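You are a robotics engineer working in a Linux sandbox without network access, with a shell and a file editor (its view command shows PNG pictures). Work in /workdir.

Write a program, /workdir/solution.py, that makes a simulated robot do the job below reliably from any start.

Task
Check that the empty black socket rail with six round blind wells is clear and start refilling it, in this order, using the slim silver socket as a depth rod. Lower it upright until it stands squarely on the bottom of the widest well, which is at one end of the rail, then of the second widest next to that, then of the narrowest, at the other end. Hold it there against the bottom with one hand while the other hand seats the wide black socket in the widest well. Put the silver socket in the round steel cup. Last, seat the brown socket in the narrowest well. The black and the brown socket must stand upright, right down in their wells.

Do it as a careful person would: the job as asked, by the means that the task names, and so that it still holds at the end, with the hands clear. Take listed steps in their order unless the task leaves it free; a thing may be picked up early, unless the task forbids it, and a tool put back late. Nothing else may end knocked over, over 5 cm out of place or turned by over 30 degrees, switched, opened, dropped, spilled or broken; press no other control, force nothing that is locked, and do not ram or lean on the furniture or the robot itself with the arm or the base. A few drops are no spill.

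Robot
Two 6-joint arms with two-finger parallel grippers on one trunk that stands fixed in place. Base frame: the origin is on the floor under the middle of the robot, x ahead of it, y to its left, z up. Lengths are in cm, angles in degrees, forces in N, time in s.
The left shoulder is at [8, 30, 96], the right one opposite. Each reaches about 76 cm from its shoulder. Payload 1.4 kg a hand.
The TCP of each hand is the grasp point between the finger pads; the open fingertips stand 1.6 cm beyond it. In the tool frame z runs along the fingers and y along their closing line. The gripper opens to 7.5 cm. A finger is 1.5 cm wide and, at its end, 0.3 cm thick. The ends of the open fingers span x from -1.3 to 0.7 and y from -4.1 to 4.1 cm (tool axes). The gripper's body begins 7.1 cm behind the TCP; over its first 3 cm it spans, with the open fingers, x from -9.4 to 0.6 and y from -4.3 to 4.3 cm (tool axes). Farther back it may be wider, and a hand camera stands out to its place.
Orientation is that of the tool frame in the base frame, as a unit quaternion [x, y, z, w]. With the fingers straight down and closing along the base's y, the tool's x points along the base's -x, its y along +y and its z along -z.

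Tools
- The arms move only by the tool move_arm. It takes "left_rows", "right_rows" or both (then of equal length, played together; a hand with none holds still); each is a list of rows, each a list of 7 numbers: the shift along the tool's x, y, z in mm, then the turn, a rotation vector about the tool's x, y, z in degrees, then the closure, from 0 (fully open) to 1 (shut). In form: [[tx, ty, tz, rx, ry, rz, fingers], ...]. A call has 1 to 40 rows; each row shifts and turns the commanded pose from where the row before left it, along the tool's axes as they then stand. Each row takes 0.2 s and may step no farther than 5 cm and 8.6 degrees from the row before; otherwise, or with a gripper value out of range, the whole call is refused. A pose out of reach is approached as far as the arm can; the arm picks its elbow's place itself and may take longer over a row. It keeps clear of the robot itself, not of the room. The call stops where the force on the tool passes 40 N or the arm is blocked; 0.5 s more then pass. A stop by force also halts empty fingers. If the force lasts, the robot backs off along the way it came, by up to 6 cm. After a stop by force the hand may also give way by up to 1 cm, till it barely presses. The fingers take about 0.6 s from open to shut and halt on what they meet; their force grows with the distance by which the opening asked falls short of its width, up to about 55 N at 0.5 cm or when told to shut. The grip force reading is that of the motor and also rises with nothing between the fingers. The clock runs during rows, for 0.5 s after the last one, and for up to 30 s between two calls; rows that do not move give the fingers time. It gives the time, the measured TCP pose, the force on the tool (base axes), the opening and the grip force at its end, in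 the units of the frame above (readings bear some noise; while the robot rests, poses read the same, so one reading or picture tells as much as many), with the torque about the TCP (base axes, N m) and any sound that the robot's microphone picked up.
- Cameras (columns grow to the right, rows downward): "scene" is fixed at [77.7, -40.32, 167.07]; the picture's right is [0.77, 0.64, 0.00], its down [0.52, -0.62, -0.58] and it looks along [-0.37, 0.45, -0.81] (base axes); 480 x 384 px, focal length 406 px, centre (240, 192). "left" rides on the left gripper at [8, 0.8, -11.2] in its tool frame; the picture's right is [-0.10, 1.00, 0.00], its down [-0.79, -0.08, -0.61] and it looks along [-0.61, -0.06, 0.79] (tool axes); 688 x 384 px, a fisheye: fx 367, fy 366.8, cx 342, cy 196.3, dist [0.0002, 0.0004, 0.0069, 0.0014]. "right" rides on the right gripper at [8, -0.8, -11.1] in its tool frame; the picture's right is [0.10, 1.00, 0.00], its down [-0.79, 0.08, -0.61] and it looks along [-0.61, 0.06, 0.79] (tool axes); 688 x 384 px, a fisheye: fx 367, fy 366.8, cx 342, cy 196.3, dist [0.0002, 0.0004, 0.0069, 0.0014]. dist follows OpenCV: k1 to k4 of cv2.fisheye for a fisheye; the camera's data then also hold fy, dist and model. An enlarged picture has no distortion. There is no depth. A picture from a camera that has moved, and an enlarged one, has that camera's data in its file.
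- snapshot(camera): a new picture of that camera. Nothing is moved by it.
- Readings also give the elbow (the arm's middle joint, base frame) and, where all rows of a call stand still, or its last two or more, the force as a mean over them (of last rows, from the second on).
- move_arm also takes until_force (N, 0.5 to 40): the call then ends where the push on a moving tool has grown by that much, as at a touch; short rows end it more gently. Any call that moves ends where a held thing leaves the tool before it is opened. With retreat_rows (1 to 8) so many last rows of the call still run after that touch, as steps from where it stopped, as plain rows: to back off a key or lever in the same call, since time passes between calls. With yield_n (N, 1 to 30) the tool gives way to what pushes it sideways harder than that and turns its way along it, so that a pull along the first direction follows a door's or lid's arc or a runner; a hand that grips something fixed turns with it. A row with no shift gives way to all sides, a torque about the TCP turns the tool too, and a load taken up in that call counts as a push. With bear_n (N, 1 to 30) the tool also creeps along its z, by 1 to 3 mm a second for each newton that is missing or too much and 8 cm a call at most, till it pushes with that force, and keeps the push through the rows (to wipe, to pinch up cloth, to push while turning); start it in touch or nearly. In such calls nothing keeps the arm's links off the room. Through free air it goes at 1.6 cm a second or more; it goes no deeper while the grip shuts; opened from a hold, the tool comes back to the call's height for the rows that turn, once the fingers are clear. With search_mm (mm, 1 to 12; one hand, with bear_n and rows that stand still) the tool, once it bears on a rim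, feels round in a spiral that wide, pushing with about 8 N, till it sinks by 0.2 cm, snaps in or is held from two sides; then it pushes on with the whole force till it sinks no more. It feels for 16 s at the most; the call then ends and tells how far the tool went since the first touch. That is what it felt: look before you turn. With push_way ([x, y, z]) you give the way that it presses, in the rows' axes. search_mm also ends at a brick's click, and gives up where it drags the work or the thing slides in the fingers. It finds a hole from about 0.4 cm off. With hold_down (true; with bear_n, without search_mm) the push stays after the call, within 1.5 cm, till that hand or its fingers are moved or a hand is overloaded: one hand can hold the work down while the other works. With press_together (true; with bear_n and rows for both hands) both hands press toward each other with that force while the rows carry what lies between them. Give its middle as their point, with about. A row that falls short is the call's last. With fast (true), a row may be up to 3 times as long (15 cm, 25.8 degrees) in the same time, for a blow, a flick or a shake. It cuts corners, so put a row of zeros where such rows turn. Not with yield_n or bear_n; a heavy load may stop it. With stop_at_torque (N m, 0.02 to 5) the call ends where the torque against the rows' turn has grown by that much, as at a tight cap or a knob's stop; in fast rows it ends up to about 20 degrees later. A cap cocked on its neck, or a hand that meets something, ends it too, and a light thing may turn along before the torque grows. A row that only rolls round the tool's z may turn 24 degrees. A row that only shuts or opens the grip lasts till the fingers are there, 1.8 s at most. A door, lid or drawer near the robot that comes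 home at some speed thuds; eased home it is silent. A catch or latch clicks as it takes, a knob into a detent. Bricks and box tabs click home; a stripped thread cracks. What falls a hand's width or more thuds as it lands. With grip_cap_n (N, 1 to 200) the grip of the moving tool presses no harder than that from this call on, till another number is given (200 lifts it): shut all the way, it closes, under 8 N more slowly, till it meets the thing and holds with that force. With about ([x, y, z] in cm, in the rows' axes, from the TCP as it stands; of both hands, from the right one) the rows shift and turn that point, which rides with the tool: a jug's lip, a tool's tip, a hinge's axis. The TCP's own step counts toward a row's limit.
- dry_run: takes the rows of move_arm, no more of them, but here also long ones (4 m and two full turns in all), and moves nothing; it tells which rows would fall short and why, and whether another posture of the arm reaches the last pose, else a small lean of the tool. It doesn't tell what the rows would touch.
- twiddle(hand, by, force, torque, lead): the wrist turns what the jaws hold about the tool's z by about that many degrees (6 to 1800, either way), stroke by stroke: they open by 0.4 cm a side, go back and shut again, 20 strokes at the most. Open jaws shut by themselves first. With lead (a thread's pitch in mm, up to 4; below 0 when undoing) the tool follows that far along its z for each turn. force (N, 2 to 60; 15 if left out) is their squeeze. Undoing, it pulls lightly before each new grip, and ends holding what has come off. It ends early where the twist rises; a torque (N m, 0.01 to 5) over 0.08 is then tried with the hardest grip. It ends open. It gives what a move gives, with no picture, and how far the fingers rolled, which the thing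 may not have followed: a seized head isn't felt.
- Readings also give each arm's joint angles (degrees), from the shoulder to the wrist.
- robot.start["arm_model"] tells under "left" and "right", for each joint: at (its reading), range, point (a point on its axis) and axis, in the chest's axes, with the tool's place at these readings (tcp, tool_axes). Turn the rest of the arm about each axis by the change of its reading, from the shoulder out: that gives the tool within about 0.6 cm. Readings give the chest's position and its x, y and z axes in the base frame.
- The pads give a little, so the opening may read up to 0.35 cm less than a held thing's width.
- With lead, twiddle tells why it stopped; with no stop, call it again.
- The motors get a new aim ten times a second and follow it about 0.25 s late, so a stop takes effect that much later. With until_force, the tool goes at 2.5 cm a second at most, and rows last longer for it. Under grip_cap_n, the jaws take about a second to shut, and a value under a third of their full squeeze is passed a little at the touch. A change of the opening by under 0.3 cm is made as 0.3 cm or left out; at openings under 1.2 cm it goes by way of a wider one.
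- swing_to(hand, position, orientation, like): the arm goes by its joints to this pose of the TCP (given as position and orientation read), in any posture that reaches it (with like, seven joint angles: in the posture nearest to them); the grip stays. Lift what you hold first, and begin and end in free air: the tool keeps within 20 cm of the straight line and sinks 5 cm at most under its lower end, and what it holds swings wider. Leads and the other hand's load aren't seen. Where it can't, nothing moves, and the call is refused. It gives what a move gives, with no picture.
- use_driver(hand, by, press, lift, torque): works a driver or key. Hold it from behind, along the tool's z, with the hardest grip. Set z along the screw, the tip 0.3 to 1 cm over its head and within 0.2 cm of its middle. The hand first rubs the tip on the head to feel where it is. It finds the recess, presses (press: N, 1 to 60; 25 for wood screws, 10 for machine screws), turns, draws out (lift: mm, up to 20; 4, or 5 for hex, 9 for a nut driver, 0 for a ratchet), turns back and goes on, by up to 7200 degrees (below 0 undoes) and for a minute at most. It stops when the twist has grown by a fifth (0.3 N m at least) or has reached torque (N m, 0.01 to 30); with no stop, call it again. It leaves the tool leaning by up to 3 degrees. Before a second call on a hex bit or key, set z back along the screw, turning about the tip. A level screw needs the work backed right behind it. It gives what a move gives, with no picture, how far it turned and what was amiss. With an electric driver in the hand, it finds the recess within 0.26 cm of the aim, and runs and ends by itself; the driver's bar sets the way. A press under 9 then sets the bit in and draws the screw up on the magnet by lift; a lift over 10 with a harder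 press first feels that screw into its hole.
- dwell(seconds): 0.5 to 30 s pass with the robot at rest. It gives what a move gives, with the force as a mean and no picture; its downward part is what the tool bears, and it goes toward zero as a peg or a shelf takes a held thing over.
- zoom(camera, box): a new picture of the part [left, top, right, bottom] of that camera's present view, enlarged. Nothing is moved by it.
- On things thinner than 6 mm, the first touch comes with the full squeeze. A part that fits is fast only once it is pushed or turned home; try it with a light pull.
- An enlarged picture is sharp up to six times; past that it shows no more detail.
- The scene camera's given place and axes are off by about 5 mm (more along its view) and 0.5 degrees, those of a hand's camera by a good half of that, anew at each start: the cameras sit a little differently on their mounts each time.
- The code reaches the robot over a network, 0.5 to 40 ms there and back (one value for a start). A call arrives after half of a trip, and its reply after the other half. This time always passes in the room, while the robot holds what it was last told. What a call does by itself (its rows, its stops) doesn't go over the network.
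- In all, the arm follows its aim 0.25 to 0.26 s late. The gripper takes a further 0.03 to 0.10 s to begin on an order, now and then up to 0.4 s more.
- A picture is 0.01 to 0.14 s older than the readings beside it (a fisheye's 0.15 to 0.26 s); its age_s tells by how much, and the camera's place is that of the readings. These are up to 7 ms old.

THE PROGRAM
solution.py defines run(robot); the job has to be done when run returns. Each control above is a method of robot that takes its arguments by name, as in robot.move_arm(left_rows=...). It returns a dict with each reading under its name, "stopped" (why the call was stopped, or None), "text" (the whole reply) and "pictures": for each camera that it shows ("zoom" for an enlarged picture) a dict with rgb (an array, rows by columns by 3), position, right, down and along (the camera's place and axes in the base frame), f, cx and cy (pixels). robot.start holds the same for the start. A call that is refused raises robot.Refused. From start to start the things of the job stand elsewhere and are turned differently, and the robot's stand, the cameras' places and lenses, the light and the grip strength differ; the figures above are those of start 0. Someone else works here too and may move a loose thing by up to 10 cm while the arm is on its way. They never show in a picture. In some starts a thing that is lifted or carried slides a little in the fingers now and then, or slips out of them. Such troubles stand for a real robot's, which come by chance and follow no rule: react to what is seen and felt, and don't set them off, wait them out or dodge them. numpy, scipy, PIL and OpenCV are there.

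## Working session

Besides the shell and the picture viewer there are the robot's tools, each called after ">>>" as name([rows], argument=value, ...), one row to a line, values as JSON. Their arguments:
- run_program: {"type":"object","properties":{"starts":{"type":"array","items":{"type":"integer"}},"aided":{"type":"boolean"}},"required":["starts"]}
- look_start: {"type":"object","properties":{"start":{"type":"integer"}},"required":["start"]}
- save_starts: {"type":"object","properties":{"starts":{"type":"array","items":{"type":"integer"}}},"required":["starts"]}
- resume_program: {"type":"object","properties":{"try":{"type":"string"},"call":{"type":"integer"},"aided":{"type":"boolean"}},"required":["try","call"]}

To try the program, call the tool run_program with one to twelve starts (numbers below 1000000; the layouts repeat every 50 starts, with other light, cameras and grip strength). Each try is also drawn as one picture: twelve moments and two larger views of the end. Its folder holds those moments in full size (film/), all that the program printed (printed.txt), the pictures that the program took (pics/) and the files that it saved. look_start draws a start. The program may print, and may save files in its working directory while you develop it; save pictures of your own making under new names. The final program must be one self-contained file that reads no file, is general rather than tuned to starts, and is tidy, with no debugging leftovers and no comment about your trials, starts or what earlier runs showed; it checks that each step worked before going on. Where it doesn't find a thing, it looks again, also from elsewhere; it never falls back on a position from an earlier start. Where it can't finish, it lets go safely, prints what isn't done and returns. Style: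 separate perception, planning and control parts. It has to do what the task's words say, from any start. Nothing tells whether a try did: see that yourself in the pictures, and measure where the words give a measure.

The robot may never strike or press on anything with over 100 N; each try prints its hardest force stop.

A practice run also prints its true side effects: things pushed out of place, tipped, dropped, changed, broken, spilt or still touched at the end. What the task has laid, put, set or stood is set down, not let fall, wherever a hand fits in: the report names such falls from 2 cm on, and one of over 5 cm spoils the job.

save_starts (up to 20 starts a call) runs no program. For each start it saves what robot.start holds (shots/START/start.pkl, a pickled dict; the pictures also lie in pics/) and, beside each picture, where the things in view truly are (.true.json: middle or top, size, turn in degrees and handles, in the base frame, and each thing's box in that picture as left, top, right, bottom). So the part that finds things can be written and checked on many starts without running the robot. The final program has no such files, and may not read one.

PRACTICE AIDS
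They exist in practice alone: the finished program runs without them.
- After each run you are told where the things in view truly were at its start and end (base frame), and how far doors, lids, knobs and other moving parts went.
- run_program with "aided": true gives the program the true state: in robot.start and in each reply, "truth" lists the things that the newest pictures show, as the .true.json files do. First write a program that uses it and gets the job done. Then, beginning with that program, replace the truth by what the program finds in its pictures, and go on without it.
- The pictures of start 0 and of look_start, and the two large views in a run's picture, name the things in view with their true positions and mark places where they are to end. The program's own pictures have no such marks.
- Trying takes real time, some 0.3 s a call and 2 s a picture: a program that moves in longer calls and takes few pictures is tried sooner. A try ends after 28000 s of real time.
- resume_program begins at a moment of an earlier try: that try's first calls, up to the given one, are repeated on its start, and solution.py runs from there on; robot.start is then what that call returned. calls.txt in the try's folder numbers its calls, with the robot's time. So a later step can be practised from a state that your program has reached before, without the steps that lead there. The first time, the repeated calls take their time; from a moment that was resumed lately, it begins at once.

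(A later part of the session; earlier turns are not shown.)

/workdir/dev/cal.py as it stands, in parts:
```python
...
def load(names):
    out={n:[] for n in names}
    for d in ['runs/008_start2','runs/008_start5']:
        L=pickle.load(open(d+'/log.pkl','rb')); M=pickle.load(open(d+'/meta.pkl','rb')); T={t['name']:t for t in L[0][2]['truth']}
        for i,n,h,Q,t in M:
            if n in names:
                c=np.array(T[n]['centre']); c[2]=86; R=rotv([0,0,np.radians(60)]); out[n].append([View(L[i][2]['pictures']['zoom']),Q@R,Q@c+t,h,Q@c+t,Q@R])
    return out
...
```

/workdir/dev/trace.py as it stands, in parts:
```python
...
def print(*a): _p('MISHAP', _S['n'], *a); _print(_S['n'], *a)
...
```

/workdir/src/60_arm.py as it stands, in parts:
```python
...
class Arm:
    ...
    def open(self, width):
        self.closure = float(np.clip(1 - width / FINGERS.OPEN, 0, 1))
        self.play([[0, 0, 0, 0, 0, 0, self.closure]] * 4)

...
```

>>> run_program(starts=[102,103,105,106,107,109,113,114,115,116,118,120], aided=true)

```text
start 102: the program ran to its end; ended at 476 s after 375 calls; force stops 0; side effects: none; picture: runs/025_start102/film.png
truly, at the start (base frame, cm): deep socket middle [39.6, 3.5, 88.5], turned 10.0 degrees; 21 mm well of the 14 to 21 mm rail top [62.0, 11.9, 86.4], turned -120.0 degrees; 19 mm well of the 14 to 21 mm rail top [60.2, 8.8, 86.4], turned -120.0 degrees; 14 mm well of the 14 to 21 mm rail top [53.8, -2.3, 86.4], turned -120.0 degrees; impact socket middle [55.7, 25.1, 87.5], turned 59.0 degrees; steel parts cup middle [52.9, -28.5, 88.5], turned -79.0 degrees; wrench socket middle [42.4, -2.7, 88.0], turned 6.0 degrees; angle iron middle [39.5, -31.3, 87.5], turned -90.0 degrees; box of staples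 middle [41.5, 41.0, 87.7], turned -80.0 degrees; wire wheel middle [53.0, 49.5, 98.5], turned to 0.0 degrees (shut 0.0, open 360.0); tape measure middle [53.9, -41.8, 89.5], turned -50.0 degrees; wire wheel eye shield middle [43.4, 49.5, 107.3], turned to -0.0 degrees (shut 0.0, open 70.0); socket rail middle [58.0, 5.0, 87.1], turned -120.0 degrees; grinder switch middle [46.1, 61.0, 89.6], turned to -0.0 degrees (shut 0.0, open 50.0); bench grinder cord middle [80.1, 41.2, 90.0]
truly, at the end (base frame, cm): deep socket middle [53.0, -28.3, 88.8], turned -33.0 degrees; 21 mm well of the 14 to 21 mm rail top [62.0, 12.0, 86.4], turned -120.0 degrees; 19 mm well of the 14 to 21 mm rail top [60.2, 8.8, 86.4], turned -120.0 degrees; 14 mm well of the 14 to 21 mm rail top [53.8, -2.3, 86.4], turned -120.0 degrees; impact socket middle [61.9, 12.0, 87.9], turned 46.0 degrees; steel parts cup middle [52.9, -28.5, 88.5], turned -79.0 degrees; wrench socket middle [53.9, -2.2, 88.4], turned -3.0 degrees; angle iron middle [39.5, -31.3, 87.5], turned -90.0 degrees; box of staples middle [41.5, 41.0, 87.7], turned -80.0 degrees; wire wheel eye shield middle [43.4, 49.5, 107.3], turned to -0.0 degrees (shut 0.0, open 70.0); tape measure middle [53.9, -41.8, 89.5], turned -50.0 degrees; wire wheel middle [53.0, 49.5, 98.5], turned to 0.0 degrees (shut 0.0, open 360.0); grinder switch middle [46.1, 61.0, 89.6], turned to -0.0 degrees (shut 0.0, open 50.0); socket rail middle [58.0, 5.0, 87.1], turned -120.0 degrees
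truly, parts that move: wire wheel turns from 0 (shut) to 360 (open) degrees: 0 at the start, 0 to 0 on the way, 0 at the end; wire wheel eye shield turns from 0 (shut) to 70 (open) degrees: -0 at the start, -0 to -0 on the way, -0 at the end; grinder switch turns from 0 (shut) to 50 (open) degrees: -0 at the start, -0 to -0 on the way, -0 at the end; grinding wheel turns from 0 (shut) to 360 (open) degrees: 0 at the start, 0 to 0 on the way, 0 at the end
268 Mishap: the brown socket is not where it was.
304 Mishap: the right arm stopped: stopped in row 6 (right hand): the held thing left the tool; the commanded pose is now the measured one.

start 103: the program ran to its end; ended at 385 s after 322 calls; force stops 0; side effects: none; picture: runs/025_start103/film.png
truly, at the start (base frame, cm): deep socket middle [41.9, -1.5, 88.5], turned 161.0 degrees; 21 mm well of the 14 to 21 mm rail top [62.0, 1.9, 86.4], turned -120.0 degrees; 19 mm well of the 14 to 21 mm rail top [60.2, -1.2, 86.4], turned -120.0 degrees; 14 mm well of the 14 to 21 mm rail top [53.8, -12.3, 86.4], turned -120.0 degrees; impact socket middle [39.1, 3.1, 87.5], turned -121.0 degrees; steel parts cup middle [54.6, -34.6, 88.5], turned 76.0 degrees; wrench socket middle [55.4, -22.2, 88.0], turned -141.0 degrees; box of staples middle [41.5, 31.0, 87.7], turned -80.0 degrees; angle iron middle [39.5, -41.3, 87.5], turned -90.0 degrees; wire wheel eye shield middle [43.4, 39.5, 107.3], turned to -0.0 degrees (shut 0.0, open 70.0); grinder switch middle [46.1, 51.0, 89.6], turned to -0.0 degrees (shut 0.0, open 50.0); wire wheel middle [53.0, 39.5, 98.5], turned to 0.0 degrees (shut 0.0, open 360.0); tape measure middle [53.9, -51.8, 89.5], turned -50.0 degrees; socket rail middle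 [58.0, -5.0, 87.1], turned -120.0 degrees; grinding wheel eye shield middle [43.4, 62.5, 107.3], turned to -0.0 degrees (shut 0.0, open 70.0); grinding wheel middle [53.0, 62.5, 98.5], turned to 0.0 degrees (shut 0.0, open 360.0)
truly, at the end (base frame, cm): deep socket middle [54.6, -34.9, 88.8], turned 120.0 degrees; 21 mm well of the 14 to 21 mm rail top [62.4, 1.8, 86.4], turned -121.0 degrees; 19 mm well of the 14 to 21 mm rail top [60.5, -1.3, 86.4], turned -121.0 degrees; 14 mm well of the 14 to 21 mm rail top [53.9, -12.3, 86.4], turned -121.0 degrees; impact socket middle [62.5, 1.8, 87.9], turned -109.0 degrees; steel parts cup middle [54.6, -34.6, 88.5], turned 76.0 degrees; wrench socket middle [53.8, -12.2, 88.4], turned -130.0 degrees; wire wheel eye shield middle [43.4, 39.5, 107.3], turned to -0.0 degrees (shut 0.0, open 70.0); box of staples middle [41.5, 31.0, 87.7], turned -80.0 degrees; angle iron middle [39.5, -41.3, 87.5], turned -90.0 degrees; wire wheel middle [53.0, 39.5, 98.5], turned to 0.0 degrees (shut 0.0, open 360.0); grinder switch middle [46.1, 51.0, 89.6], turned to -0.0 degrees (shut 0.0, open 50.0); grinding wheel eye shield middle [43.4, 62.5, 107.3], turned to -0.0 degrees (shut 0.0, open 70.0); tape measure middle [53.9, -51.8, 89.5], turned -50.0 degrees; socket rail middle [58.2, -5.0, 87.1], turned -121.0 degrees; grinding wheel middle [53.0, 62.5, 98.5], turned to 0.0 degrees (shut 0.0, open 360.0)
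truly, parts that move: wire wheel eye shield turns from 0 (shut) to 70 (open) degrees: -0 at the start, -0 to -0 on the way, -0 at the end; grinder switch turns from 0 (shut) to 50 (open) degrees: -0 at the start, -0 to -0 on the way, -0 at the end; wire wheel turns from 0 (shut) to 360 (open) degrees: 0 at the start, 0 to 0 on the way, 0 at the end; grinding wheel eye shield turns from 0 (shut) to 70 (open) degrees: -0 at the start, -0 to -0 on the way, -0 at the end; grinding wheel turns from 0 (shut) to 360 (open) degrees: 0 at the start, 0 to 0 on the way, 0 at the end

start 105: the program ran to its end; ended at 399 s after 321 calls; force stops 0; side effects: none; picture: runs/025_start105/film.png
truly, at the start (base frame, cm): deep socket middle [44.1, 1.2, 88.5], turned -72.0 degrees; 21 mm well of the 14 to 21 mm rail top [62.0, 6.9, 86.4], turned -120.0 degrees; 19 mm well of the 14 to 21 mm rail top [60.2, 3.8, 86.4], turned -120.0 degrees; 14 mm well of the 14 to 21 mm rail top [53.8, -7.3, 86.4], turned -120.0 degrees; impact socket middle [60.7, 22.8, 87.5], turned 148.0 degrees; steel parts cup middle [73.5, -19.0, 88.5], turned -148.0 degrees; wrench socket middle [60.0, -20.3, 88.0], turned 156.0 degrees; angle iron middle [39.5, -36.3, 87.5], turned -90.0 degrees; box of staples middle [41.5, 36.0, 87.7], turned -80.0 degrees; wire wheel eye shield middle [43.4, 44.5, 107.3], turned to -0.0 degrees (shut 0.0, open 70.0); wire wheel middle [53.0, 44.5, 98.5], turned to 0.0 degrees (shut 0.0, open 360.0); tape measure middle [53.9, -46.8, 89.5], turned -50.0 degrees; grinder switch middle [46.1, 56.0, 89.6], turned to -0.0 degrees (shut 0.0, open 50.0); socket rail middle [58.0, 0.0, 87.1], turned -120.0 degrees; grinding wheel eye shield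 middle [43.4, 67.5, 107.3], turned to -0.0 degrees (shut 0.0, open 70.0); grinding wheel middle [53.0, 67.5, 98.5], turned to 0.0 degrees (shut 0.0, open 360.0)
truly, at the end (base frame, cm): deep socket middle [73.3, -19.2, 88.8], turned -85.0 degrees; 21 mm well of the 14 to 21 mm rail top [61.8, 7.0, 86.4], turned -124.0 degrees; 19 mm well of the 14 to 21 mm rail top [59.8, 4.0, 86.4], turned -124.0 degrees; 14 mm well of the 14 to 21 mm rail top [52.7, -6.7, 86.4], turned -124.0 degrees; impact socket middle [61.9, 7.0, 87.9], turned 135.0 degrees; steel parts cup middle [73.5, -19.0, 88.5], turned -148.0 degrees; wrench socket middle [52.7, -6.7, 88.4], turned 166.0 degrees; wire wheel eye shield middle [43.4, 44.5, 107.3], turned to -0.0 degrees (shut 0.0, open 70.0); box of staples middle [41.5, 36.0, 87.7], turned -80.0 degrees; angle iron middle [39.5, -36.3, 87.5], turned -90.0 degrees; wire wheel middle [53.0, 44.5, 98.5], turned to 0.0 degrees (shut 0.0, open 360.0); grinder switch middle [46.1, 56.0, 89.6], turned to -0.0 degrees (shut 0.0, open 50.0); tape measure middle [53.9, -46.8, 89.5], turned -50.0 degrees; grinding wheel eye shield middle [43.4, 67.5, 107.3], turned to -0.0 degrees (shut 0.0, open 70.0); socket rail middle [57.4, 0.3, 87.1], turned -124.0 degrees; grinding wheel middle [53.0, 67.5, 98.5], turned to 0.0 degrees (shut 0.0, open 360.0)
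truly, parts that move: wire wheel eye shield turns from 0 (shut) to 70 (open) degrees: -0 at the start, -0 to -0 on the way, -0 at the end; wire wheel turns from 0 (shut) to 360 (open) degrees: 0 at the start, 0 to 0 on the way, 0 at the end; grinder switch turns from 0 (shut) to 50 (open) degrees: -0 at the start, -0 to -0 on the way, -0 at the end; grinding wheel eye shield turns from 0 (shut) to 70 (open) degrees: -0 at the start, -0 to -0 on the way, -0 at the end; grinding wheel turns from 0 (shut) to 360 (open) degrees: 0 at the start, 0 to 0 on the way, 0 at the end

start 106: the program ran to its end; ended at 441 s after 325 calls; force stops 0; side effects: none; picture: runs/025_start106/film.png
truly, at the start (base frame, cm): deep socket middle [38.1, -5.8, 88.5], turned 86.0 degrees; 21 mm well of the 14 to 21 mm rail top [57.0, 6.9, 86.4], turned -120.0 degrees; 19 mm well of the 14 to 21 mm rail top [55.2, 3.8, 86.4], turned -120.0 degrees; 14 mm well of the 14 to 21 mm rail top [48.8, -7.3, 86.4], turned -120.0 degrees; impact socket middle [38.8, 21.6, 87.5], turned 58.0 degrees; steel parts cup middle [58.5, -26.4, 88.5], turned 26.0 degrees; wrench socket middle [41.6, -16.0, 88.0], turned 5.0 degrees; angle iron middle [34.5, -36.3, 87.5], turned -90.0 degrees; box of staples middle [36.5, 36.0, 87.7], turned -80.0 degrees; tape measure middle [48.9, -46.8, 89.5], turned -50.0 degrees; bench grinder cord middle [75.1, 36.2, 90.0]; wire wheel eye shield middle [38.4, 44.5, 107.3], turned to -0.0 degrees (shut 0.0, open 70.0); socket rail middle [53.0, 0.0, 87.1], turned -120.0 degrees; ratchet strap middle [76.4, -36.9, 89.5], turned -60.0 degrees; bench grinder plug middle [86.7, 27.0, 110.0], turned -90.0 degrees; club hammer middle [70.3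, -51.9, 87.9], turned 177.0 degrees
truly, at the end (base frame, cm): deep socket middle [58.3, -26.4, 88.8], turned 71.0 degrees; 21 mm well of the 14 to 21 mm rail top [57.1, 7.0, 86.4], turned -120.0 degrees; 19 mm well of the 14 to 21 mm rail top [55.3, 3.8, 86.4], turned -120.0 degrees; 14 mm well of the 14 to 21 mm rail top [48.9, -7.3, 86.4], turned -120.0 degrees; impact socket middle [57.2, 6.8, 87.9], turned 56.0 degrees; steel parts cup middle [58.5, -26.4, 88.5], turned 26.0 degrees; wrench socket middle [48.8, -7.4, 88.4], turned 11.0 degrees; wire wheel eye shield middle [38.4, 44.5, 107.3], turned to -0.0 degrees (shut 0.0, open 70.0); angle iron middle [34.5, -36.3, 87.5], turned -90.0 degrees; box of staples middle [36.5, 36.0, 87.7], turned -80.0 degrees; wire wheel middle [48.0, 44.5, 98.5], turned to 0.0 degrees (shut 0.0, open 360.0); tape measure middle [48.9, -46.8, 89.5], turned -50.0 degrees; socket rail middle [53.1, 0.0, 87.1], turned -120.0 degrees
truly, parts that move: wire wheel eye shield turns from 0 (shut) to 70 (open) degrees: -0 at the start, -0 to -0 on the way, -0 at the end; wire wheel turns from 0 (shut) to 360 (open) degrees: 0 at the start, 0 to 0 on the way, 0 at the end
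173 Mishap: the black socket is not where it was.
185 Mishap: the left hand has no way to take the black socket.

start 107: the program ran to its end; ended at 405 s after 318 calls; force stops 0; side effects: steel cup was pushed out of place; picture: runs/025_start107/film.png
truly, at the start (base frame, cm): deep socket middle [49.0, 13.0, 88.5], turned 86.0 degrees; 21 mm well of the 14 to 21 mm rail top [67.0, 11.9, 86.4], turned -120.0 degrees; 19 mm well of the 14 to 21 mm rail top [65.2, 8.8, 86.4], turned -120.0 degrees; 14 mm well of the 14 to 21 mm rail top [58.8, -2.3, 86.4], turned -120.0 degrees; impact socket middle [47.9, 30.6, 87.5], turned 5.0 degrees; steel parts cup middle [79.9, -18.4, 88.5], turned -176.0 degrees; wrench socket middle [46.9, -8.8, 88.0], turned 97.0 degrees; angle iron middle [44.5, -31.3, 87.5], turned -90.0 degrees; box of staples middle [46.5, 41.0, 87.7], turned -80.0 degrees; tape measure middle [58.9, -41.8, 89.5], turned -50.0 degrees; wire wheel eye shield middle [48.4, 49.5, 107.3], turned to -0.0 degrees (shut 0.0, open 70.0); wire wheel middle [58.0, 49.5, 98.5], turned to 0.0 degrees (shut 0.0, open 360.0); grinder switch middle [51.1, 61.0, 89.6], turned to -0.0 degrees (shut 0.0, open 50.0); socket rail middle [63.0, 5.0, 87.1], turned -120.0 degrees
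truly, at the end (base frame, cm): deep socket middle [71.9, -17.3, 88.8], turned 45.0 degrees; 21 mm well of the 14 to 21 mm rail top [67.2, 11.8, 86.4], turned -121.0 degrees; 19 mm well of the 14 to 21 mm rail top [65.3, 8.6, 86.4], turned -121.0 degrees; 14 mm well of the 14 to 21 mm rail top [58.7, -2.4, 86.4], turned -121.0 degrees; impact socket middle [67.2, 11.9, 87.9], turned -14.0 degrees; steel parts cup middle [74.1, -17.0, 88.5], turned -176.0 degrees; wrench socket middle [58.6, -2.2, 88.4], turned 97.0 degrees; angle iron middle [44.5, -31.3, 87.5], turned -90.0 degrees; box of staples middle [46.5, 41.0, 87.7], turned -80.0 degrees; wire wheel eye shield middle [48.4, 49.5, 107.3], turned to -0.0 degrees (shut 0.0, open 70.0); wire wheel middle [58.0, 49.5, 98.5], turned to 0.0 degrees (shut 0.0, open 360.0); tape measure middle [58.9, -41.8, 89.5], turned -50.0 degrees; grinder switch middle [51.1, 61.0, 89.6], turned to -0.0 degrees (shut 0.0, open 50.0); socket rail middle [63.1, 4.9, 87.1], turned -121.0 degrees
truly, parts that move: wire wheel eye shield turns from 0 (shut) to 70 (open) degrees: -0 at the start, -0 to -0 on the way, -0 at the end; wire wheel turns from 0 (shut) to 360 (open) degrees: 0 at the start, 0 to 0 on the way, 0 at the end; grinder switch turns from 0 (shut) to 50 (open) degrees: -0 at the start, -0 to -0 on the way, -0 at the end

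start 109: the program ran to its end; ended at 501 s after 374 calls; force stops 0; side effects: none; picture: runs/025_start109/film.png
truly, at the start (base frame, cm): deep socket middle [39.6, -8.8, 88.5], turned 4.0 degrees; 21 mm well of the 14 to 21 mm rail top [57.0, 6.9, 86.4], turned -120.0 degrees; 19 mm well of the 14 to 21 mm rail top [55.2, 3.8, 86.4], turned -120.0 degrees; 14 mm well of the 14 to 21 mm rail top [48.8, -7.3, 86.4], turned -120.0 degrees; impact socket middle [42.3, 4.8, 87.5], turned 59.0 degrees; steel parts cup middle [46.8, -25.2, 88.5], turned 78.0 degrees; wrench socket middle [57.2, -15.6, 88.0], turned -119.0 degrees; angle iron middle [34.5, -36.3, 87.5], turned -90.0 degrees; box of staples middle [36.5, 36.0, 87.7], turned -80.0 degrees; tape measure middle [48.9, -46.8, 89.5], turned -50.0 degrees; wire wheel middle [48.0, 44.5, 98.5], turned to 0.0 degrees (shut 0.0, open 360.0); wire wheel eye shield middle [38.4, 44.5, 107.3], turned to -0.0 degrees (shut 0.0, open 70.0); grinder switch middle [41.1, 56.0, 89.6], turned to -0.0 degrees (shut 0.0, open 50.0); socket rail middle [53.0, 0.0, 87.1], turned -120.0 degrees; grinding wheel middle [48.0, 67.5, 98.5], turned to 0.0 degrees (shut 0.0, open 360.0)
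truly, at the end (base frame, cm): deep socket middle [46.9, -25.3, 88.8], turned -18.0 degrees; 21 mm well of the 14 to 21 mm rail top [57.2, 6.9, 86.4], turned -120.0 degrees; 19 mm well of the 14 to 21 mm rail top [55.4, 3.8, 86.4], turned -120.0 degrees; 14 mm well of the 14 to 21 mm rail top [48.9, -7.3, 86.4], turned -120.0 degrees; impact socket middle [57.2, 7.1, 87.9], turned 70.0 degrees; steel parts cup middle [46.8, -25.2, 88.5], turned 78.0 degrees; wrench socket middle [48.8, -7.3, 88.4], turned -119.0 degrees; wire wheel eye shield middle [38.4, 44.5, 107.3], turned to -0.0 degrees (shut 0.0, open 70.0); box of staples middle [36.5, 36.0, 87.7], turned -80.0 degrees; angle iron middle [34.5, -36.3, 87.5], turned -90.0 degrees; wire wheel middle [48.0, 44.5, 98.5], turned to 0.0 degrees (shut 0.0, open 360.0); tape measure middle [48.9, -46.8, 89.5], turned -50.0 degrees; grinder switch middle [41.1, 56.0, 89.6], turned to -0.0 degrees (shut 0.0, open 50.0); socket rail middle [53.1, 0.0, 87.1], turned -120.0 degrees; grinding wheel middle [48.0, 67.5, 98.5], turned to 0.0 degrees (shut 0.0, open 360.0)
truly, parts that move: wire wheel turns from 0 (shut) to 360 (open) degrees: 0 at the start, 0 to 0 on the way, 0 at the end; wire wheel eye shield turns from 0 (shut) to 70 (open) degrees: -0 at the start, -0 to -0 on the way, -0 at the end; grinder switch turns from 0 (shut) to 50 (open) degrees: -0 at the start, -0 to -0 on the way, -0 at the end; grinding wheel turns from 0 (shut) to 360 (open) degrees: 0 at the start, 0 to 0 on the way, 0 at the end
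216 Mishap: the black socket does not stand right down in its well.
267 Mishap: the brown socket is not where it was.
287 Mishap: the brown socket is not where it was.
311 Mishap: the brown socket is not where it was.

start 113: the program ran to its end; ended at 434 s after 347 calls; force stops 0; side effects: none; picture: runs/025_start113/film.png
truly, at the start (base frame, cm): deep socket middle [37.8, -9.9, 88.5], turned 110.0 degrees; 21 mm well of the 14 to 21 mm rail top [62.0, 1.9, 86.4], turned -120.0 degrees; 19 mm well of the 14 to 21 mm rail top [60.2, -1.2, 86.4], turned -120.0 degrees; 14 mm well of the 14 to 21 mm rail top [53.8, -12.3, 86.4], turned -120.0 degrees; impact socket middle [38.1, 14.8, 87.5], turned 126.0 degrees; steel parts cup middle [67.5, -22.0, 88.5], turned -7.0 degrees; wrench socket middle [41.4, -15.0, 88.0], turned -77.0 degrees; box of staples middle [41.5, 31.0, 87.7], turned -80.0 degrees; angle iron middle [39.5, -41.3, 87.5], turned -90.0 degrees; wire wheel eye shield middle [43.4, 39.5, 107.3], turned to -0.0 degrees (shut 0.0, open 70.0); grinder switch middle [46.1, 51.0, 89.6], turned to -0.0 degrees (shut 0.0, open 50.0); wire wheel middle [53.0, 39.5, 98.5], turned to 0.0 degrees (shut 0.0, open 360.0); tape measure middle [53.9, -51.8, 89.5], turned -50.0 degrees; socket rail middle [58.0, -5.0, 87.1], turned -120.0 degrees; grinding wheel eye shield middle [43.4, 62.5, 107.3], turned to -0.0 degrees (shut 0.0, open 70.0); grinding wheel middle [53.0, 62.5, 98.5], turned to 0.0 degrees (shut 0.0, open 360.0)
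truly, at the end (base frame, cm): deep socket middle [67.5, -22.2, 88.8], turned 90.0 degrees; 21 mm well of the 14 to 21 mm rail top [62.5, 1.5, 86.4], turned -122.0 degrees; 19 mm well of the 14 to 21 mm rail top [60.5, -1.6, 86.4], turned -122.0 degrees; 14 mm well of the 14 to 21 mm rail top [53.7, -12.5, 86.4], turned -122.0 degrees; impact socket middle [62.5, 1.3, 87.9], turned 122.0 degrees; steel parts cup middle [67.5, -22.0, 88.5], turned -7.0 degrees; wrench socket middle [53.7, -12.4, 88.4], turned -83.0 degrees; wire wheel eye shield middle [43.4, 39.5, 107.3], turned to -0.0 degrees (shut 0.0, open 70.0); box of staples middle [41.5, 31.0, 87.7], turned -80.0 degrees; angle iron middle [39.5, -41.3, 87.5], turned -90.0 degrees; wire wheel middle [53.0, 39.5, 98.5], turned to 0.0 degrees (shut 0.0, open 360.0); grinder switch middle [46.1, 51.0, 89.6], turned to -0.0 degrees (shut 0.0, open 50.0); grinding wheel eye shield middle [43.4, 62.5, 107.3], turned to -0.0 degrees (shut 0.0, open 70.0); tape measure middle [53.9, -51.8, 89.5], turned -50.0 degrees; socket rail middle [58.2, -5.3, 87.1], turned -122.0 degrees; grinding wheel middle [53.0, 62.5, 98.5], turned to 0.0 degrees (shut 0.0, open 360.0)
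truly, parts that move: wire wheel eye shield turns from 0 (shut) to 70 (open) degrees: -0 at the start, -0 to -0 on the way, -0 at the end; grinder switch turns from 0 (shut) to 50 (open) degrees: -0 at the start, -0 to -0 on the way, -0 at the end; wire wheel turns from 0 (shut) to 360 (open) degrees: 0 at the start, 0 to 0 on the way, 0 at the end; grinding wheel eye shield turns from 0 (shut) to 70 (open) degrees: -0 at the start, -0 to -0 on the way, -0 at the end; grinding wheel turns from 0 (shut) to 360 (open) degrees: 0 at the start, 0 to 0 on the way, 0 at the end

start 114: the program ran to its end; ended at 436 s after 361 calls; force stops 0; side effects: none; picture: runs/025_start114/film.png
truly, at the start (base frame, cm): deep socket middle [50.3, -1.1, 88.5], turned -146.0 degrees; 21 mm well of the 14 to 21 mm rail top [67.0, 6.9, 86.4], turned -120.0 degrees; 19 mm well of the 14 to 21 mm rail top [65.2, 3.8, 86.4], turned -120.0 degrees; 14 mm well of the 14 to 21 mm rail top [58.8, -7.3, 86.4], turned -120.0 degrees; impact socket middle [64.1, 15.4, 87.5], turned 28.0 degrees; steel parts cup middle [58.2, -32.4, 88.5], turned -40.0 degrees; wrench socket middle [63.4, -18.7, 88.0], turned -61.0 degrees; angle iron middle [44.5, -36.3, 87.5], turned -90.0 degrees; box of staples middle [46.5, 36.0, 87.7], turned -80.0 degrees; wire wheel eye shield middle [48.4, 44.5, 107.3], turned to -0.0 degrees (shut 0.0, open 70.0); tape measure middle [58.9, -46.8, 89.5], turned -50.0 degrees; wire wheel middle [58.0, 44.5, 98.5], turned to 0.0 degrees (shut 0.0, open 360.0); grinder switch middle [51.1, 56.0, 89.6], turned to -0.0 degrees (shut 0.0, open 50.0); socket rail middle [63.0, 0.0, 87.1], turned -120.0 degrees
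truly, at the end (base frame, cm): deep socket middle [58.4, -32.5, 88.8], turned -177.0 degrees; 21 mm well of the 14 to 21 mm rail top [66.8, 6.9, 86.4], turned -119.0 degrees; 19 mm well of the 14 to 21 mm rail top [65.0, 3.7, 86.4], turned -119.0 degrees; 14 mm well of the 14 to 21 mm rail top [58.7, -7.5, 86.4], turned -119.0 degrees; impact socket middle [66.7, 6.8, 87.9], turned 20.0 degrees; steel parts cup middle [58.2, -32.4, 88.5], turned -40.0 degrees; wrench socket middle [58.6, -7.4, 88.4], turned -48.0 degrees; angle iron middle [44.5, -36.3, 87.5], turned -90.0 degrees; box of staples middle [46.5, 36.0, 87.7], turned -80.0 degrees; wire wheel eye shield middle [48.4, 44.5, 107.3], turned to -0.0 degrees (shut 0.0, open 70.0); wire wheel middle [58.0, 44.5, 98.5], turned to 0.0 degrees (shut 0.0, open 360.0); tape measure middle [58.9, -46.8, 89.5], turned -50.0 degrees; grinder switch middle [51.1, 56.0, 89.6], turned to -0.0 degrees (shut 0.0, open 50.0)
truly, parts that move: wire wheel eye shield turns from 0 (shut) to 70 (open) degrees: -0 at the start, -0 to -0 on the way, -0 at the end; wire wheel turns from 0 (shut) to 360 (open) degrees: 0 at the start, 0 to 0 on the way, 0 at the end; grinder switch turns from 0 (shut) to 50 (open) degrees: -0 at the start, -0 to -0 on the way, -0 at the end

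start 115: the program ran to its end; ended at 420 s after 350 calls; force stops 0; side effects: none; picture: runs/025_start115/film.png
truly, at the start (base frame, cm): deep socket middle [53.0, 12.4, 88.5], turned 47.0 degrees; 21 mm well of the 14 to 21 mm rail top [62.0, 6.9, 86.4], turned -120.0 degrees; 19 mm well of the 14 to 21 mm rail top [60.2, 3.8, 86.4], turned -120.0 degrees; 14 mm well of the 14 to 21 mm rail top [53.8, -7.3, 86.4], turned -120.0 degrees; impact socket middle [43.5, 16.2, 87.5], turned -10.0 degrees; steel parts cup middle [66.5, -20.5, 88.5], turned -148.0 degrees; wrench socket middle [42.8, -12.2, 88.0], turned -168.0 degrees; angle iron middle [39.5, -36.3, 87.5], turned -90.0 degrees; box of staples middle [41.5, 36.0, 87.7], turned -80.0 degrees; wire wheel eye shield middle [43.4, 44.5, 107.3], turned to -0.0 degrees (shut 0.0, open 70.0); wire wheel middle [53.0, 44.5, 98.5], turned to 0.0 degrees (shut 0.0, open 360.0); tape measure middle [53.9, -46.8, 89.5], turned -50.0 degrees; grinder switch middle [46.1, 56.0, 89.6], turned to -0.0 degrees (shut 0.0, open 50.0); socket rail middle [58.0, 0.0, 87.1], turned -120.0 degrees; grinding wheel middle [53.0, 67.5, 98.5], turned to 0.0 degrees (shut 0.0, open 360.0)
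truly, at the end (base frame, cm): deep socket middle [66.4, -20.7, 88.8], turned 10.0 degrees; 21 mm well of the 14 to 21 mm rail top [62.0, 6.7, 86.4], turned -121.0 degrees; 19 mm well of the 14 to 21 mm rail top [60.1, 3.6, 86.4], turned -121.0 degrees; 14 mm well of the 14 to 21 mm rail top [53.6, -7.5, 86.4], turned -121.0 degrees; impact socket middle [61.8, 6.7, 87.9], turned -15.0 degrees; steel parts cup middle [66.5, -20.5, 88.5], turned -148.0 degrees; wrench socket middle [53.4, -7.5, 88.4], turned -166.0 degrees; angle iron middle [39.5, -36.3, 87.5], turned -90.0 degrees; box of staples middle [41.5, 36.0, 87.7], turned -80.0 degrees; wire wheel eye shield middle [43.4, 44.5, 107.3], turned to -0.0 degrees (shut 0.0, open 70.0); wire wheel middle [53.0, 44.5, 98.5], turned to 0.0 degrees (shut 0.0, open 360.0); tape measure middle [53.9, -46.8, 89.5], turned -50.0 degrees; grinder switch middle [46.1, 56.0, 89.6], turned to -0.0 degrees (shut 0.0, open 50.0); socket rail middle [57.9, -0.2, 87.1], turned -121.0 degrees
truly, parts that move: wire wheel eye shield turns from 0 (shut) to 70 (open) degrees: -0 at the start, -0 to -0 on the way, -0 at the end; wire wheel turns from 0 (shut) to 360 (open) degrees: 0 at the start, 0 to 0 on the way, 0 at the end; grinder switch turns from 0 (shut) to 50 (open) degrees: -0 at the start, -0 to -0 on the way, -0 at the end; grinding wheel turns from 0 (shut) to 360 (open) degrees: 0 at the start, 0 to 0 on the way, 0 at the end

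start 116: the program ran to its end; ended at 399 s after 336 calls; force stops 0; side effects: none; picture: runs/025_start116/film.png
truly, at the start (base frame, cm): deep socket middle [43.7, 6.9, 88.5], turned 130.0 degrees; 21 mm well of the 14 to 21 mm rail top [62.0, 16.9, 86.4], turned -120.0 degrees; 19 mm well of the 14 to 21 mm rail top [60.2, 13.8, 86.4], turned -120.0 degrees; 14 mm well of the 14 to 21 mm rail top [53.8, 2.7, 86.4], turned -120.0 degrees; impact socket middle [39.9, 20.9, 87.5], turned -161.0 degrees; steel parts cup middle [63.6, -18.2, 88.5], turned 49.0 degrees; wrench socket middle [61.4, -6.6, 88.0], turned 57.0 degrees; angle iron middle [39.5, -26.3, 87.5], turned -90.0 degrees; box of staples middle [41.5, 46.0, 87.7], turned -80.0 degrees; tape measure middle [53.9, -36.8, 89.5], turned -50.0 degrees; socket rail middle [58.0, 10.0, 87.1], turned -120.0 degrees; wire wheel middle [53.0, 54.5, 98.5], turned to 0.0 degrees (shut 0.0, open 360.0); wire wheel eye shield middle [43.4, 54.5, 107.3], turned to -0.0 degrees (shut 0.0, open 70.0); bench grinder cord middle [80.1, 46.2, 90.0]
truly, at the end (base frame, cm): deep socket middle [63.6, -18.3, 88.8], turned 88.0 degrees; 21 mm well of the 14 to 21 mm rail top [62.1, 17.0, 86.4], turned -120.0 degrees; 19 mm well of the 14 to 21 mm rail top [60.3, 13.9, 86.4], turned -120.0 degrees; 14 mm well of the 14 to 21 mm rail top [53.9, 2.8, 86.4], turned -120.0 degrees; impact socket middle [62.0, 17.2, 87.9], turned -158.0 degrees; steel parts cup middle [63.6, -18.2, 88.5], turned 49.0 degrees; wrench socket middle [53.9, 2.8, 88.4], turned 71.0 degrees; angle iron middle [39.5, -26.3, 87.5], turned -90.0 degrees; box of staples middle [41.5, 46.0, 87.7], turned -80.0 degrees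; wire wheel eye shield middle [43.4, 54.5, 107.3], turned to -0.0 degrees (shut 0.0, open 70.0); tape measure middle [53.9, -36.8, 89.5], turned -50.0 degrees; wire wheel middle [53.0, 54.5, 98.5], turned to 0.0 degrees (shut 0.0, open 360.0); socket rail middle [58.1, 10.1, 87.1], turned -120.0 degrees
truly, parts that move: wire wheel turns from 0 (shut) to 360 (open) degrees: 0 at the start, 0 to 0 on the way, 0 at the end; wire wheel eye shield turns from 0 (shut) to 70 (open) degrees: -0 at the start, -0 to -0 on the way, -0 at the end

start 118: the program ran to its end; ended at 371 s after 310 calls; force stops 0; side effects: none; picture: runs/025_start118/film.png
truly, at the start (base frame, cm): deep socket middle [40.4, 7.6, 88.5], turned -58.0 degrees; 21 mm well of the 14 to 21 mm rail top [62.0, 6.9, 86.4], turned -120.0 degrees; 19 mm well of the 14 to 21 mm rail top [60.2, 3.8, 86.4], turned -120.0 degrees; 14 mm well of the 14 to 21 mm rail top [53.8, -7.3, 86.4], turned -120.0 degrees; impact socket middle [60.9, 18.7, 87.5], turned -82.0 degrees; steel parts cup middle [62.2, -28.2, 88.5], turned 101.0 degrees; wrench socket middle [44.1, -7.9, 88.0], turned -107.0 degrees; angle iron middle [39.5, -36.3, 87.5], turned -90.0 degrees; box of staples middle [41.5, 36.0, 87.7], turned -80.0 degrees; wire wheel eye shield middle [43.4, 44.5, 107.3], turned to -0.0 degrees (shut 0.0, open 70.0); wire wheel middle [53.0, 44.5, 98.5], turned to 0.0 degrees (shut 0.0, open 360.0); tape measure middle [53.9, -46.8, 89.5], turned -50.0 degrees; grinder switch middle [46.1, 56.0, 89.6], turned to -0.0 degrees (shut 0.0, open 50.0); socket rail middle [58.0, 0.0, 87.1], turned -120.0 degrees; grinding wheel middle [53.0, 67.5, 98.5], turned to 0.0 degrees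 (shut 0.0, open 360.0)
truly, at the end (base frame, cm): deep socket middle [62.3, -28.1, 88.8], turned -103.0 degrees; 21 mm well of the 14 to 21 mm rail top [61.8, 7.0, 86.4], turned -119.0 degrees; 19 mm well of the 14 to 21 mm rail top [60.1, 3.8, 86.4], turned -119.0 degrees; 14 mm well of the 14 to 21 mm rail top [53.8, -7.4, 86.4], turned -119.0 degrees; impact socket middle [61.8, 6.9, 87.9], turned -95.0 degrees; steel parts cup middle [62.2, -28.2, 88.5], turned 101.0 degrees; wrench socket middle [54.0, -7.5, 88.4], turned -112.0 degrees; angle iron middle [39.5, -36.3, 87.5], turned -90.0 degrees; box of staples middle [41.5, 36.0, 87.7], turned -80.0 degrees; wire wheel eye shield middle [43.4, 44.5, 107.3], turned to -0.0 degrees (shut 0.0, open 70.0); wire wheel middle [53.0, 44.5, 98.5], turned to 0.0 degrees (shut 0.0, open 360.0); tape measure middle [53.9, -46.8, 89.5], turned -50.0 degrees; grinder switch middle [46.1, 56.0, 89.6], turned to -0.0 degrees (shut 0.0, open 50.0); socket rail middle [57.9, 0.0, 87.1], turned -119.0 degrees
truly, parts that move: wire wheel eye shield turns from 0 (shut) to 70 (open) degrees: -0 at the start, -0 to -0 on the way, -0 at the end; wire wheel turns from 0 (shut) to 360 (open) degrees: 0 at the start, 0 to 0 on the way, 0 at the end; grinder switch turns from 0 (shut) to 50 (open) degrees: -0 at the start, -0 to -0 on the way, -0 at the end; grinding wheel turns from 0 (shut) to 360 (open) degrees: 0 at the start, 0 to 0 on the way, 0 at the end

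start 120: the program ran to its end; ended at 815 s after 601 calls; force stops 0; side effects: none; picture: runs/025_start120/film.png
truly, at the start (base frame, cm): deep socket middle [52.0, 3.3, 88.5], turned -19.0 degrees; 21 mm well of the 14 to 21 mm rail top [67.0, 11.9, 86.4], turned -120.0 degrees; 19 mm well of the 14 to 21 mm rail top [65.2, 8.8, 86.4], turned -120.0 degrees; 14 mm well of the 14 to 21 mm rail top [58.8, -2.3, 86.4], turned -120.0 degrees; impact socket middle [66.2, 22.7, 87.5], turned -38.0 degrees; steel parts cup middle [59.5, -25.2, 88.5], turned -113.0 degrees; wrench socket middle [49.9, -17.1, 88.0], turned -131.0 degrees; angle iron middle [44.5, -31.3, 87.5], turned -90.0 degrees; box of staples middle [46.5, 41.0, 87.7], turned -80.0 degrees; tape measure middle [58.9, -41.8, 89.5], turned -50.0 degrees; wire wheel middle [58.0, 49.5, 98.5], turned to 0.0 degrees (shut 0.0, open 360.0); grinder switch middle [51.1, 61.0, 89.6], turned to -0.0 degrees (shut 0.0, open 50.0); socket rail middle [63.0, 5.0, 87.1], turned -120.0 degrees
truly, at the end (base frame, cm): deep socket middle [59.4, -25.3, 88.8], turned -57.0 degrees; 21 mm well of the 14 to 21 mm rail top [66.9, 11.8, 86.4], turned -120.0 degrees; 19 mm well of the 14 to 21 mm rail top [65.1, 8.7, 86.4], turned -120.0 degrees; 14 mm well of the 14 to 21 mm rail top [58.7, -2.4, 86.4], turned -120.0 degrees; impact socket middle [66.8, 11.7, 87.9], turned -4.0 degrees; steel parts cup middle [59.5, -25.2, 88.5], turned -113.0 degrees; wrench socket middle [58.5, -2.5, 88.4], turned -108.0 degrees; angle iron middle [44.5, -31.3, 87.5], turned -90.0 degrees; box of staples middle [46.5, 41.0, 87.7], turned -80.0 degrees; wire wheel eye shield middle [48.4, 49.5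, 107.3], turned to -0.0 degrees (shut 0.0, open 70.0); wire wheel middle [58.0, 49.5, 98.5], turned to 0.0 degrees (shut 0.0, open 360.0); tape measure middle [58.9, -41.8, 89.5], turned -50.0 degrees; grinder switch middle [51.1, 61.0, 89.6], turned to -0.0 degrees (shut 0.0, open 50.0)
truly, parts that move: wire wheel turns from 0 (shut) to 360 (open) degrees: 0 at the start, 0 to 0 on the way, 0 at the end; grinder switch turns from 0 (shut) to 50 (open) degrees: -0 at the start, -0 to -0 on the way, -0 at the end; wire wheel eye shield turns from 0 (shut) to 70 (open) degrees: -0 at the start, -0 to -0 on the way, -0 at the end
181 Mishap: the black socket is not where it was.
236 Mishap: the left arm stopped: stopped in row 5 (left hand): the held thing left the tool; the commanded pose is now the measured one.
408 Mishap: the left arm stopped: stopped in row 8 (left hand): the held thing left the tool; the commanded pose is now the measured one.
524 Mishap: the brown socket is not where it was.
```

```bash
cd /workdir; sed -n '/END seat left/,$p' runs/025_start107/trace.txt | cut -c1-220 | head -30; python3 - <<'E'
import pickle, numpy as np
np.set_printoptions(suppress=True, precision=2, linewidth=200)
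d=pickle.load(open('runs/025_start107/trace.pkl','rb'))
last=None
for f in d['fits']:
    t=f['truth'].get('steel parts cup')
    if t and t['centre']!=last: print(f['n'],f['kind'],t['centre']); last=t['centre']
for n,name,kw,o in d['moves']:
    if 225<n<275: print(n,name,list(kw)[0][:5],o['time'],o['right_position'],o['right_ft_force'],o['right_grip_width'], o['right_joint angles'])
E
```

```text
239 END seat left t=303.2 black socket [67.2 11.9 87.9] 0 rel [8.11 0.09 0.4 ] silver [-8.25 -0.06  0.4 ] 1 
  241 ramp [4.33 7.2 ]
  247 grip  r silver sc 0.78/0.78 mer 0.61/0.61 sh 0.78 w 1.36 foot [3.55 0.01 3.38] d [ 0.01 -0.   -0.02] 0.3 lean 9.8 true 10 est-true [ 0.05 -0.2  -0.45]
  248 sight r steel  sc 0.63 sh 1.00 ppc  28 tipz 93.79 d [-0.03 -0.61  0.49] [-0.8 -0.5 -0. ] err [-1.53 -0.91  0.77] [-0.4 -1.9  0.3] 
  251 grip  r silver sc 0.80/0.81 mer 0.63/0.63 sh 0.78 w 1.36 foot [3.55 0.01 3.38] d [-0. -0. -0.] 0.0 lean 10.2 true 10 est-true [-0.15 -0.53  0.03]
  252 sight r steel  sc 0.65 sh 0.88 ppc  49 tipz 93.28 d [-0.78 -0.55  0.11] [-0.1 -0.1 -0. ] err [-2.31 -1.46  0.88] [-0.4 -1.9  0.2] 
  254 sight r steel  sc 0.67 sh 0.87 ppc  51 tipz 92.43 d [0.33 0.07 0.87] [ 0.2 -1.3 -0. ] err [-1.97 -1.4   1.76] [-0.4 -3.2  0.3] 
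  261 sink r 6 calls load [-0.47 -0.13 -0.92] miss [-0.36 -0.04 -0.41] 1.2
264 END put_in_cup right t=339.4 silver socket [ 77.7 -18.6  88.8] 0 rel [-12.62 -24.62   0.3 ] silver [-12.62 -24.62   0.3 ] 0 
  plan brown socket [45.5  -9.24 86.  ] cost 0.54 tilt 42 slant 0 bite 1.9
  268 sight r brown  sc 0.83 sh 1.00 ppc  47 tipz 95.55 d [-1.32  1.27 -1.95] [-0.5  0.7  0. ] err [-1.81 -0.25  0.58] [-0.4 -2.4  0.2] 
  plan brown socket [45.5  -9.24 86.  ] cost 0.61 tilt 42 slant 0 bite 1.9
  272 sight r brown  sc 0.59 sh 1.00 ppc  99 tipz 93.97 d [-0.07  0.12  0.03] [0.1 0.  0. ] err [-1.88 -0.15  0.58] [-0.5 -2.4  0.3] 
  275 sight r brown  sc 0.59 sh 1.00 ppc  88 tipz 91.40 d [0.01 0.01 0.02] [-0.  -0.2 -0. ] err [-1.87 -0.14  0.6 ] [-0.4 -2.6  0.2] 
  278 sight r brown  sc 0.57 sh 1.00 ppc  94 tipz 89.34 d [ 0.02 -0.04 -0.01] [ 0.1 -0.  -0. ] err [-1.85 -0.18  0.59] [-0.4 -2.6  0.3] 
  281 sight r brown  sc 0.58 sh 1.00 ppc 102 tipz 88.93 d [ 0.   -0.02  0.01] [0.1 0.1 0. ] err [-1.85 -0.19  0.6 ] [-0.5 -2.6  0.3] 
  282 sight r brown  sc 0.58 sh 1.00 ppc 107 tipz 88.92 d [ 0.01  0.   -0.01] [ 0.  -0.1 -0. ] err [-1.84 -0.19  0.58] [-0.5 -2.7  0.3] 
  286 grip  r brown  sc 0.82/0.82 mer 0.62/0.62 sh 0.76 w 2.11 foot [2.03 0.01 3.36] d [-0.01 -0.08 -0.  ] 0.6 lean 0.9 true 0 est-true [-0.36  0.27  0.05]
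287 END pick right t=366.4 brown socket [47.1 -8.9 90.4] 0 rel [-20.07   6.61   2.4 ] silver [-14.5  -18.98   0.3 ] 0 
  287 ramp [3.   4.43]
  291 grip  r brown  sc 0.78/0.78 mer 0.59/0.60 sh 0.76 w 2.11 foot [2.04 0.01 3.35] d [ 0.02 -0.   -0.01] 0.3 lean 0.8 true 0 est-true [-0.37  0.33  0.13]
  292 sight r socket sc 0.73 sh 0.91 ppc  31 tipz 90.92 d [ 0.42 -0.13 -0.09] [-0.5  0.6  0.5] err [-1.43 -0.33  0.47] [-0.7 -1.9 -0.1] 
  295 grip  r brown  sc 0.77/0.78 mer 0.58/0.59 sh 0.76 w 2.11 foot [2.04 0.01 3.34] d [-0.   -0.   -0.01] 0.2 lean 0.4 true 1 est-true [-0.04 -0.03  0.09]
  296 sight r socket sc 0.74 sh 0.86 ppc  48 tipz 90.48 d [ 0.06  0.11 -0.12] [-0.3 -0.6  0.2] err [-1.36 -0.22  0.37] [-0.4 -2.3 -0.7] 
  299 grip  r brown  sc 0.64/0.64 mer 0.49/0.49 sh 0.76 w 2.11 foot [2.05 0.   3.34] d [ 0.   -0.   -0.01] 0.0 lean 0.3 true 1 est-true [ 0.05 -0.14 -0.01]
  300 sight r socket sc 0.74 sh 0.80 ppc  47 tipz 88.86 d [-0.04  0.08 -0.03] [0.1 0.1 0.2] err [-1.4  -0.12  0.35] [-0.6 -2.2 -0.7] 
  305 sink r 5 calls load [0. 0. 0.] miss [ 0.03 -0.   -0.78] 0.1
  309 sink r 4 calls load [-0.12 -0.13 -0.51] miss [-0.1  -0.12  0.11] 0.7
  313 sight r socket sc 0.72 sh 0.79 ppc  44 tipz 92.26 d [-0.02  0.19  0.02] [-0.  -0.2  0.2] err [-1.42  0.05  0.35] [-0.7 -2.4 -0.9] 
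  314 seat? brown socket sc 0.60/0.61 sh 0.59 lean 0.3 [-0.11  0.21 -0.05] [True, True]
3 mount [79.9, -18.4, 88.5]
268 sight [74.1, -17.0, 88.5]
226 move_arm left_ 291.5 [58.34, -2.36, 90.62] [1.9, 1.2, 3.5] 1.36 [33.9, 41.7, 0.0, 79.5, 7.5, 116.4, 17.1]
227 move_arm left_ 292.6 [58.34, -2.36, 90.62] [1.4, 1.3, 2.5] 1.36 [33.9, 41.7, 0.0, 79.5, 7.5, 116.4, 17.1]
228 move_arm left_ 293.7 [58.34, -2.36, 90.62] [0.7, 0.8, 3.1] 1.36 [33.9, 41.7, 0.0, 79.5, 7.5, 116.4, 17.1]
229 move_arm left_ 294.8 [58.34, -2.36, 90.62] [1.7, 1.2, 3.6] 1.36 [33.9, 41.7, 0.0, 79.5, 7.5, 116.4, 17.1]
230 move_arm left_ 295.9 [58.34, -2.36, 90.62] [0.0, 0.7, 2.7] 1.36 [33.9, 41.7, 0.0, 79.5, 7.5, 116.4, 17.1]
231 move_arm left_ 297.1 [58.34, -2.36, 90.62] [0.0, 1.4, 3.1] 1.36 [33.9, 41.7, 0.0, 79.5, 7.5, 116.4, 17.1]
232 move_arm left_ 298.2 [58.34, -2.36, 90.62] [1.0, 1.0, 2.0] 1.36 [33.9, 41.7, 0.0, 79.5, 7.5, 116.4, 17.1]
233 move_arm left_ 299.3 [58.32, -2.36, 90.62] [0.6, 0.5, 2.0] 1.36 [33.9, 41.7, 0.0, 79.5, 7.5, 116.4, 17.1]
234 move_arm left_ 300.4 [58.32, -2.36, 90.62] [1.1, 0.1, 2.4] 1.36 [33.9, 41.7, 0.0, 79.5, 7.5, 116.4, 17.1]
235 move_arm left_ 301.9 [58.32, -2.36, 90.62] [0.7, 0.4, 3.1] 1.36 [33.9, 41.7, 0.0, 79.5, 7.5, 116.4, 17.1]
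236 move_arm left_ 303.2 [58.32, -2.36, 90.62] [0.8, 1.1, 2.6] 1.36 [33.9, 41.7, 0.0, 79.5, 7.5, 116.4, 17.1]
240 move_arm left_ 305.6 [58.32, -2.36, 90.62] [1.3, 1.0, 2.9] 1.36 [33.9, 41.7, 0.0, 79.5, 7.5, 116.4, 17.1]
241 move_arm left_ 310.7 [58.32, -2.36, 90.62] [0.6, 0.6, 3.5] 1.36 [33.9, 41.7, 0.0, 79.5, 7.5, 116.4, 17.1]
242 move_arm right 312.3 [58.33, -2.26, 90.68] [0.1, -0.1, 1.3] 1.36 [34.0, 41.7, 0.0, 79.5, 7.3, 116.5, 16.9]
243 move_arm right 313.8 [57.93, -2.67, 91.82] [1.1, 0.4, -4.1] 1.36 [33.9, 41.3, 0.0, 75.6, 14.5, 116.5, 16.9]
244 move_arm right 315.1 [58.39, -2.32, 94.36] [1.3, 1.7, -1.8] 1.36 [33.9, 39.8, 0.0, 73.7, 15.3, 116.3, 17.2]
245 move_arm right 320.2 [74.83, -19.44, 99.26] [-2.8, 0.2, -0.2] 1.36 [9.0, 57.3, 0.0, 40.6, 15.5, 91.1, 0.0]
246 move_arm right 321.6 [74.8, -19.98, 97.59] [-2.4, 0.0, -0.2] 1.36 [8.6, 57.5, 0.0, 43.2, 13.7, 91.2, -1.0]
249 move_arm right 324.2 [74.76, -19.73, 97.39] [-2.1, -0.8, 2.0] 1.36 [8.9, 57.6, 0.0, 43.5, 13.4, 91.5, -1.0]
250 move_arm right 325.4 [74.76, -19.39, 96.97] [0.2, -0.1, 0.9] 1.36 [9.2, 57.8, 0.0, 44.0, 12.7, 91.8, -0.7]
253 move_arm right 327.9 [76.54, -18.71, 95.21] [3.8, -0.8, 1.1] 1.36 [9.5, 67.9, 0.0, 28.4, 18.4, 91.8, 0.0]
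255 move_arm right 330.0 [76.42, -18.59, 92.06] [-3.8, -1.3, -0.3] 1.36 [9.6, 67.6, 0.0, 35.1, 13.0, 91.9, 0.2]
256 move_arm right 331.1 [76.42, -18.57, 91.86] [-1.4, -0.7, 1.8] 1.36 [9.6, 67.4, 0.0, 36.2, 12.1, 91.9, 0.2]
257 move_arm right 332.3 [76.33, -18.58, 91.38] [-1.2, -1.4, 1.5] 1.36 [9.6, 67.1, 0.0, 37.6, 11.1, 91.9, 0.2]
258 move_arm right 333.5 [76.38, -18.58, 90.93] [-10.9, -2.3, 1.0] 1.36 [9.6, 67.7, 0.0, 37.5, 10.9, 91.9, 0.1]
259 move_arm right 334.6 [76.44, -18.6, 90.96] [4.0, 1.2, 1.9] 1.36 [9.6, 67.6, 0.0, 37.7, 10.4, 91.8, 0.1]
260 move_arm right 335.7 [76.58, -18.59, 90.86] [1.1, -0.2, 1.8] 1.36 [9.7, 67.5, 0.0, 38.9, 8.5, 92.2, 0.2]
261 move_arm right 336.8 [76.65, -18.61, 90.8] [-0.9, -0.4, 0.4] 1.36 [9.7, 67.4, 0.0, 39.3, 7.9, 92.1, 0.2]
262 move_arm right 337.9 [76.63, -18.56, 90.85] [-4.0, -0.9, -0.2] 1.36 [9.7, 67.9, 0.0, 38.0, 9.3, 92.2, 0.2]
263 move_arm right 339.4 [76.67, -18.6, 90.92] [-0.9, -0.5, 0.3] 2.75 [9.7, 67.8, 0.0, 38.1, 9.0, 92.3, 0.2]
265 move_arm right 340.9 [76.61, -18.6, 90.99] [-4.0, -1.4, -1.3] 2.75 [9.7, 68.0, 0.0, 37.1, 10.3, 92.3, 0.2]
266 move_arm right 342.1 [76.6, -18.61, 91.51] [-6.3, -1.4, -1.2] 2.75 [9.7, 68.6, 0.0, 34.6, 12.6, 92.3, 0.2]
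267 move_arm right 346.6 [42.62, -9.57, 95.94] [1.8, 1.1, -0.2] 2.75 [29.6, 7.8, 0.0, 106.6, 26.9, 91.5, 1.5]
269 move_arm right 349.5 [42.61, -9.51, 95.97] [2.9, 1.1, 1.1] 4.66 [29.7, 7.8, 0.0, 106.6, 26.9, 91.6, 1.5]
270 move_arm right 350.8 [45.13, -9.81, 94.19] [-3.2, -1.4, -0.8] 4.66 [27.4, 12.7, 0.0, 105.2, 22.9, 90.1, -0.3]
271 move_arm right 351.9 [45.96, -9.6, 94.34] [-3.8, -1.2, -0.8] 4.66 [27.1, 14.0, 0.0, 103.4, 22.9, 89.8, -0.6]
273 move_arm right 354.1 [47.06, -9.19, 92.54] [0.3, 0.5, 1.4] 4.66 [26.9, 17.2, 0.0, 103.8, 18.9, 89.8, -0.8]
274 move_arm right 355.2 [46.7, -9.45, 91.75] [0.8, 0.7, 2.2] 4.66 [26.8, 17.2, 0.0, 105.4, 17.9, 89.8, -0.9]
```

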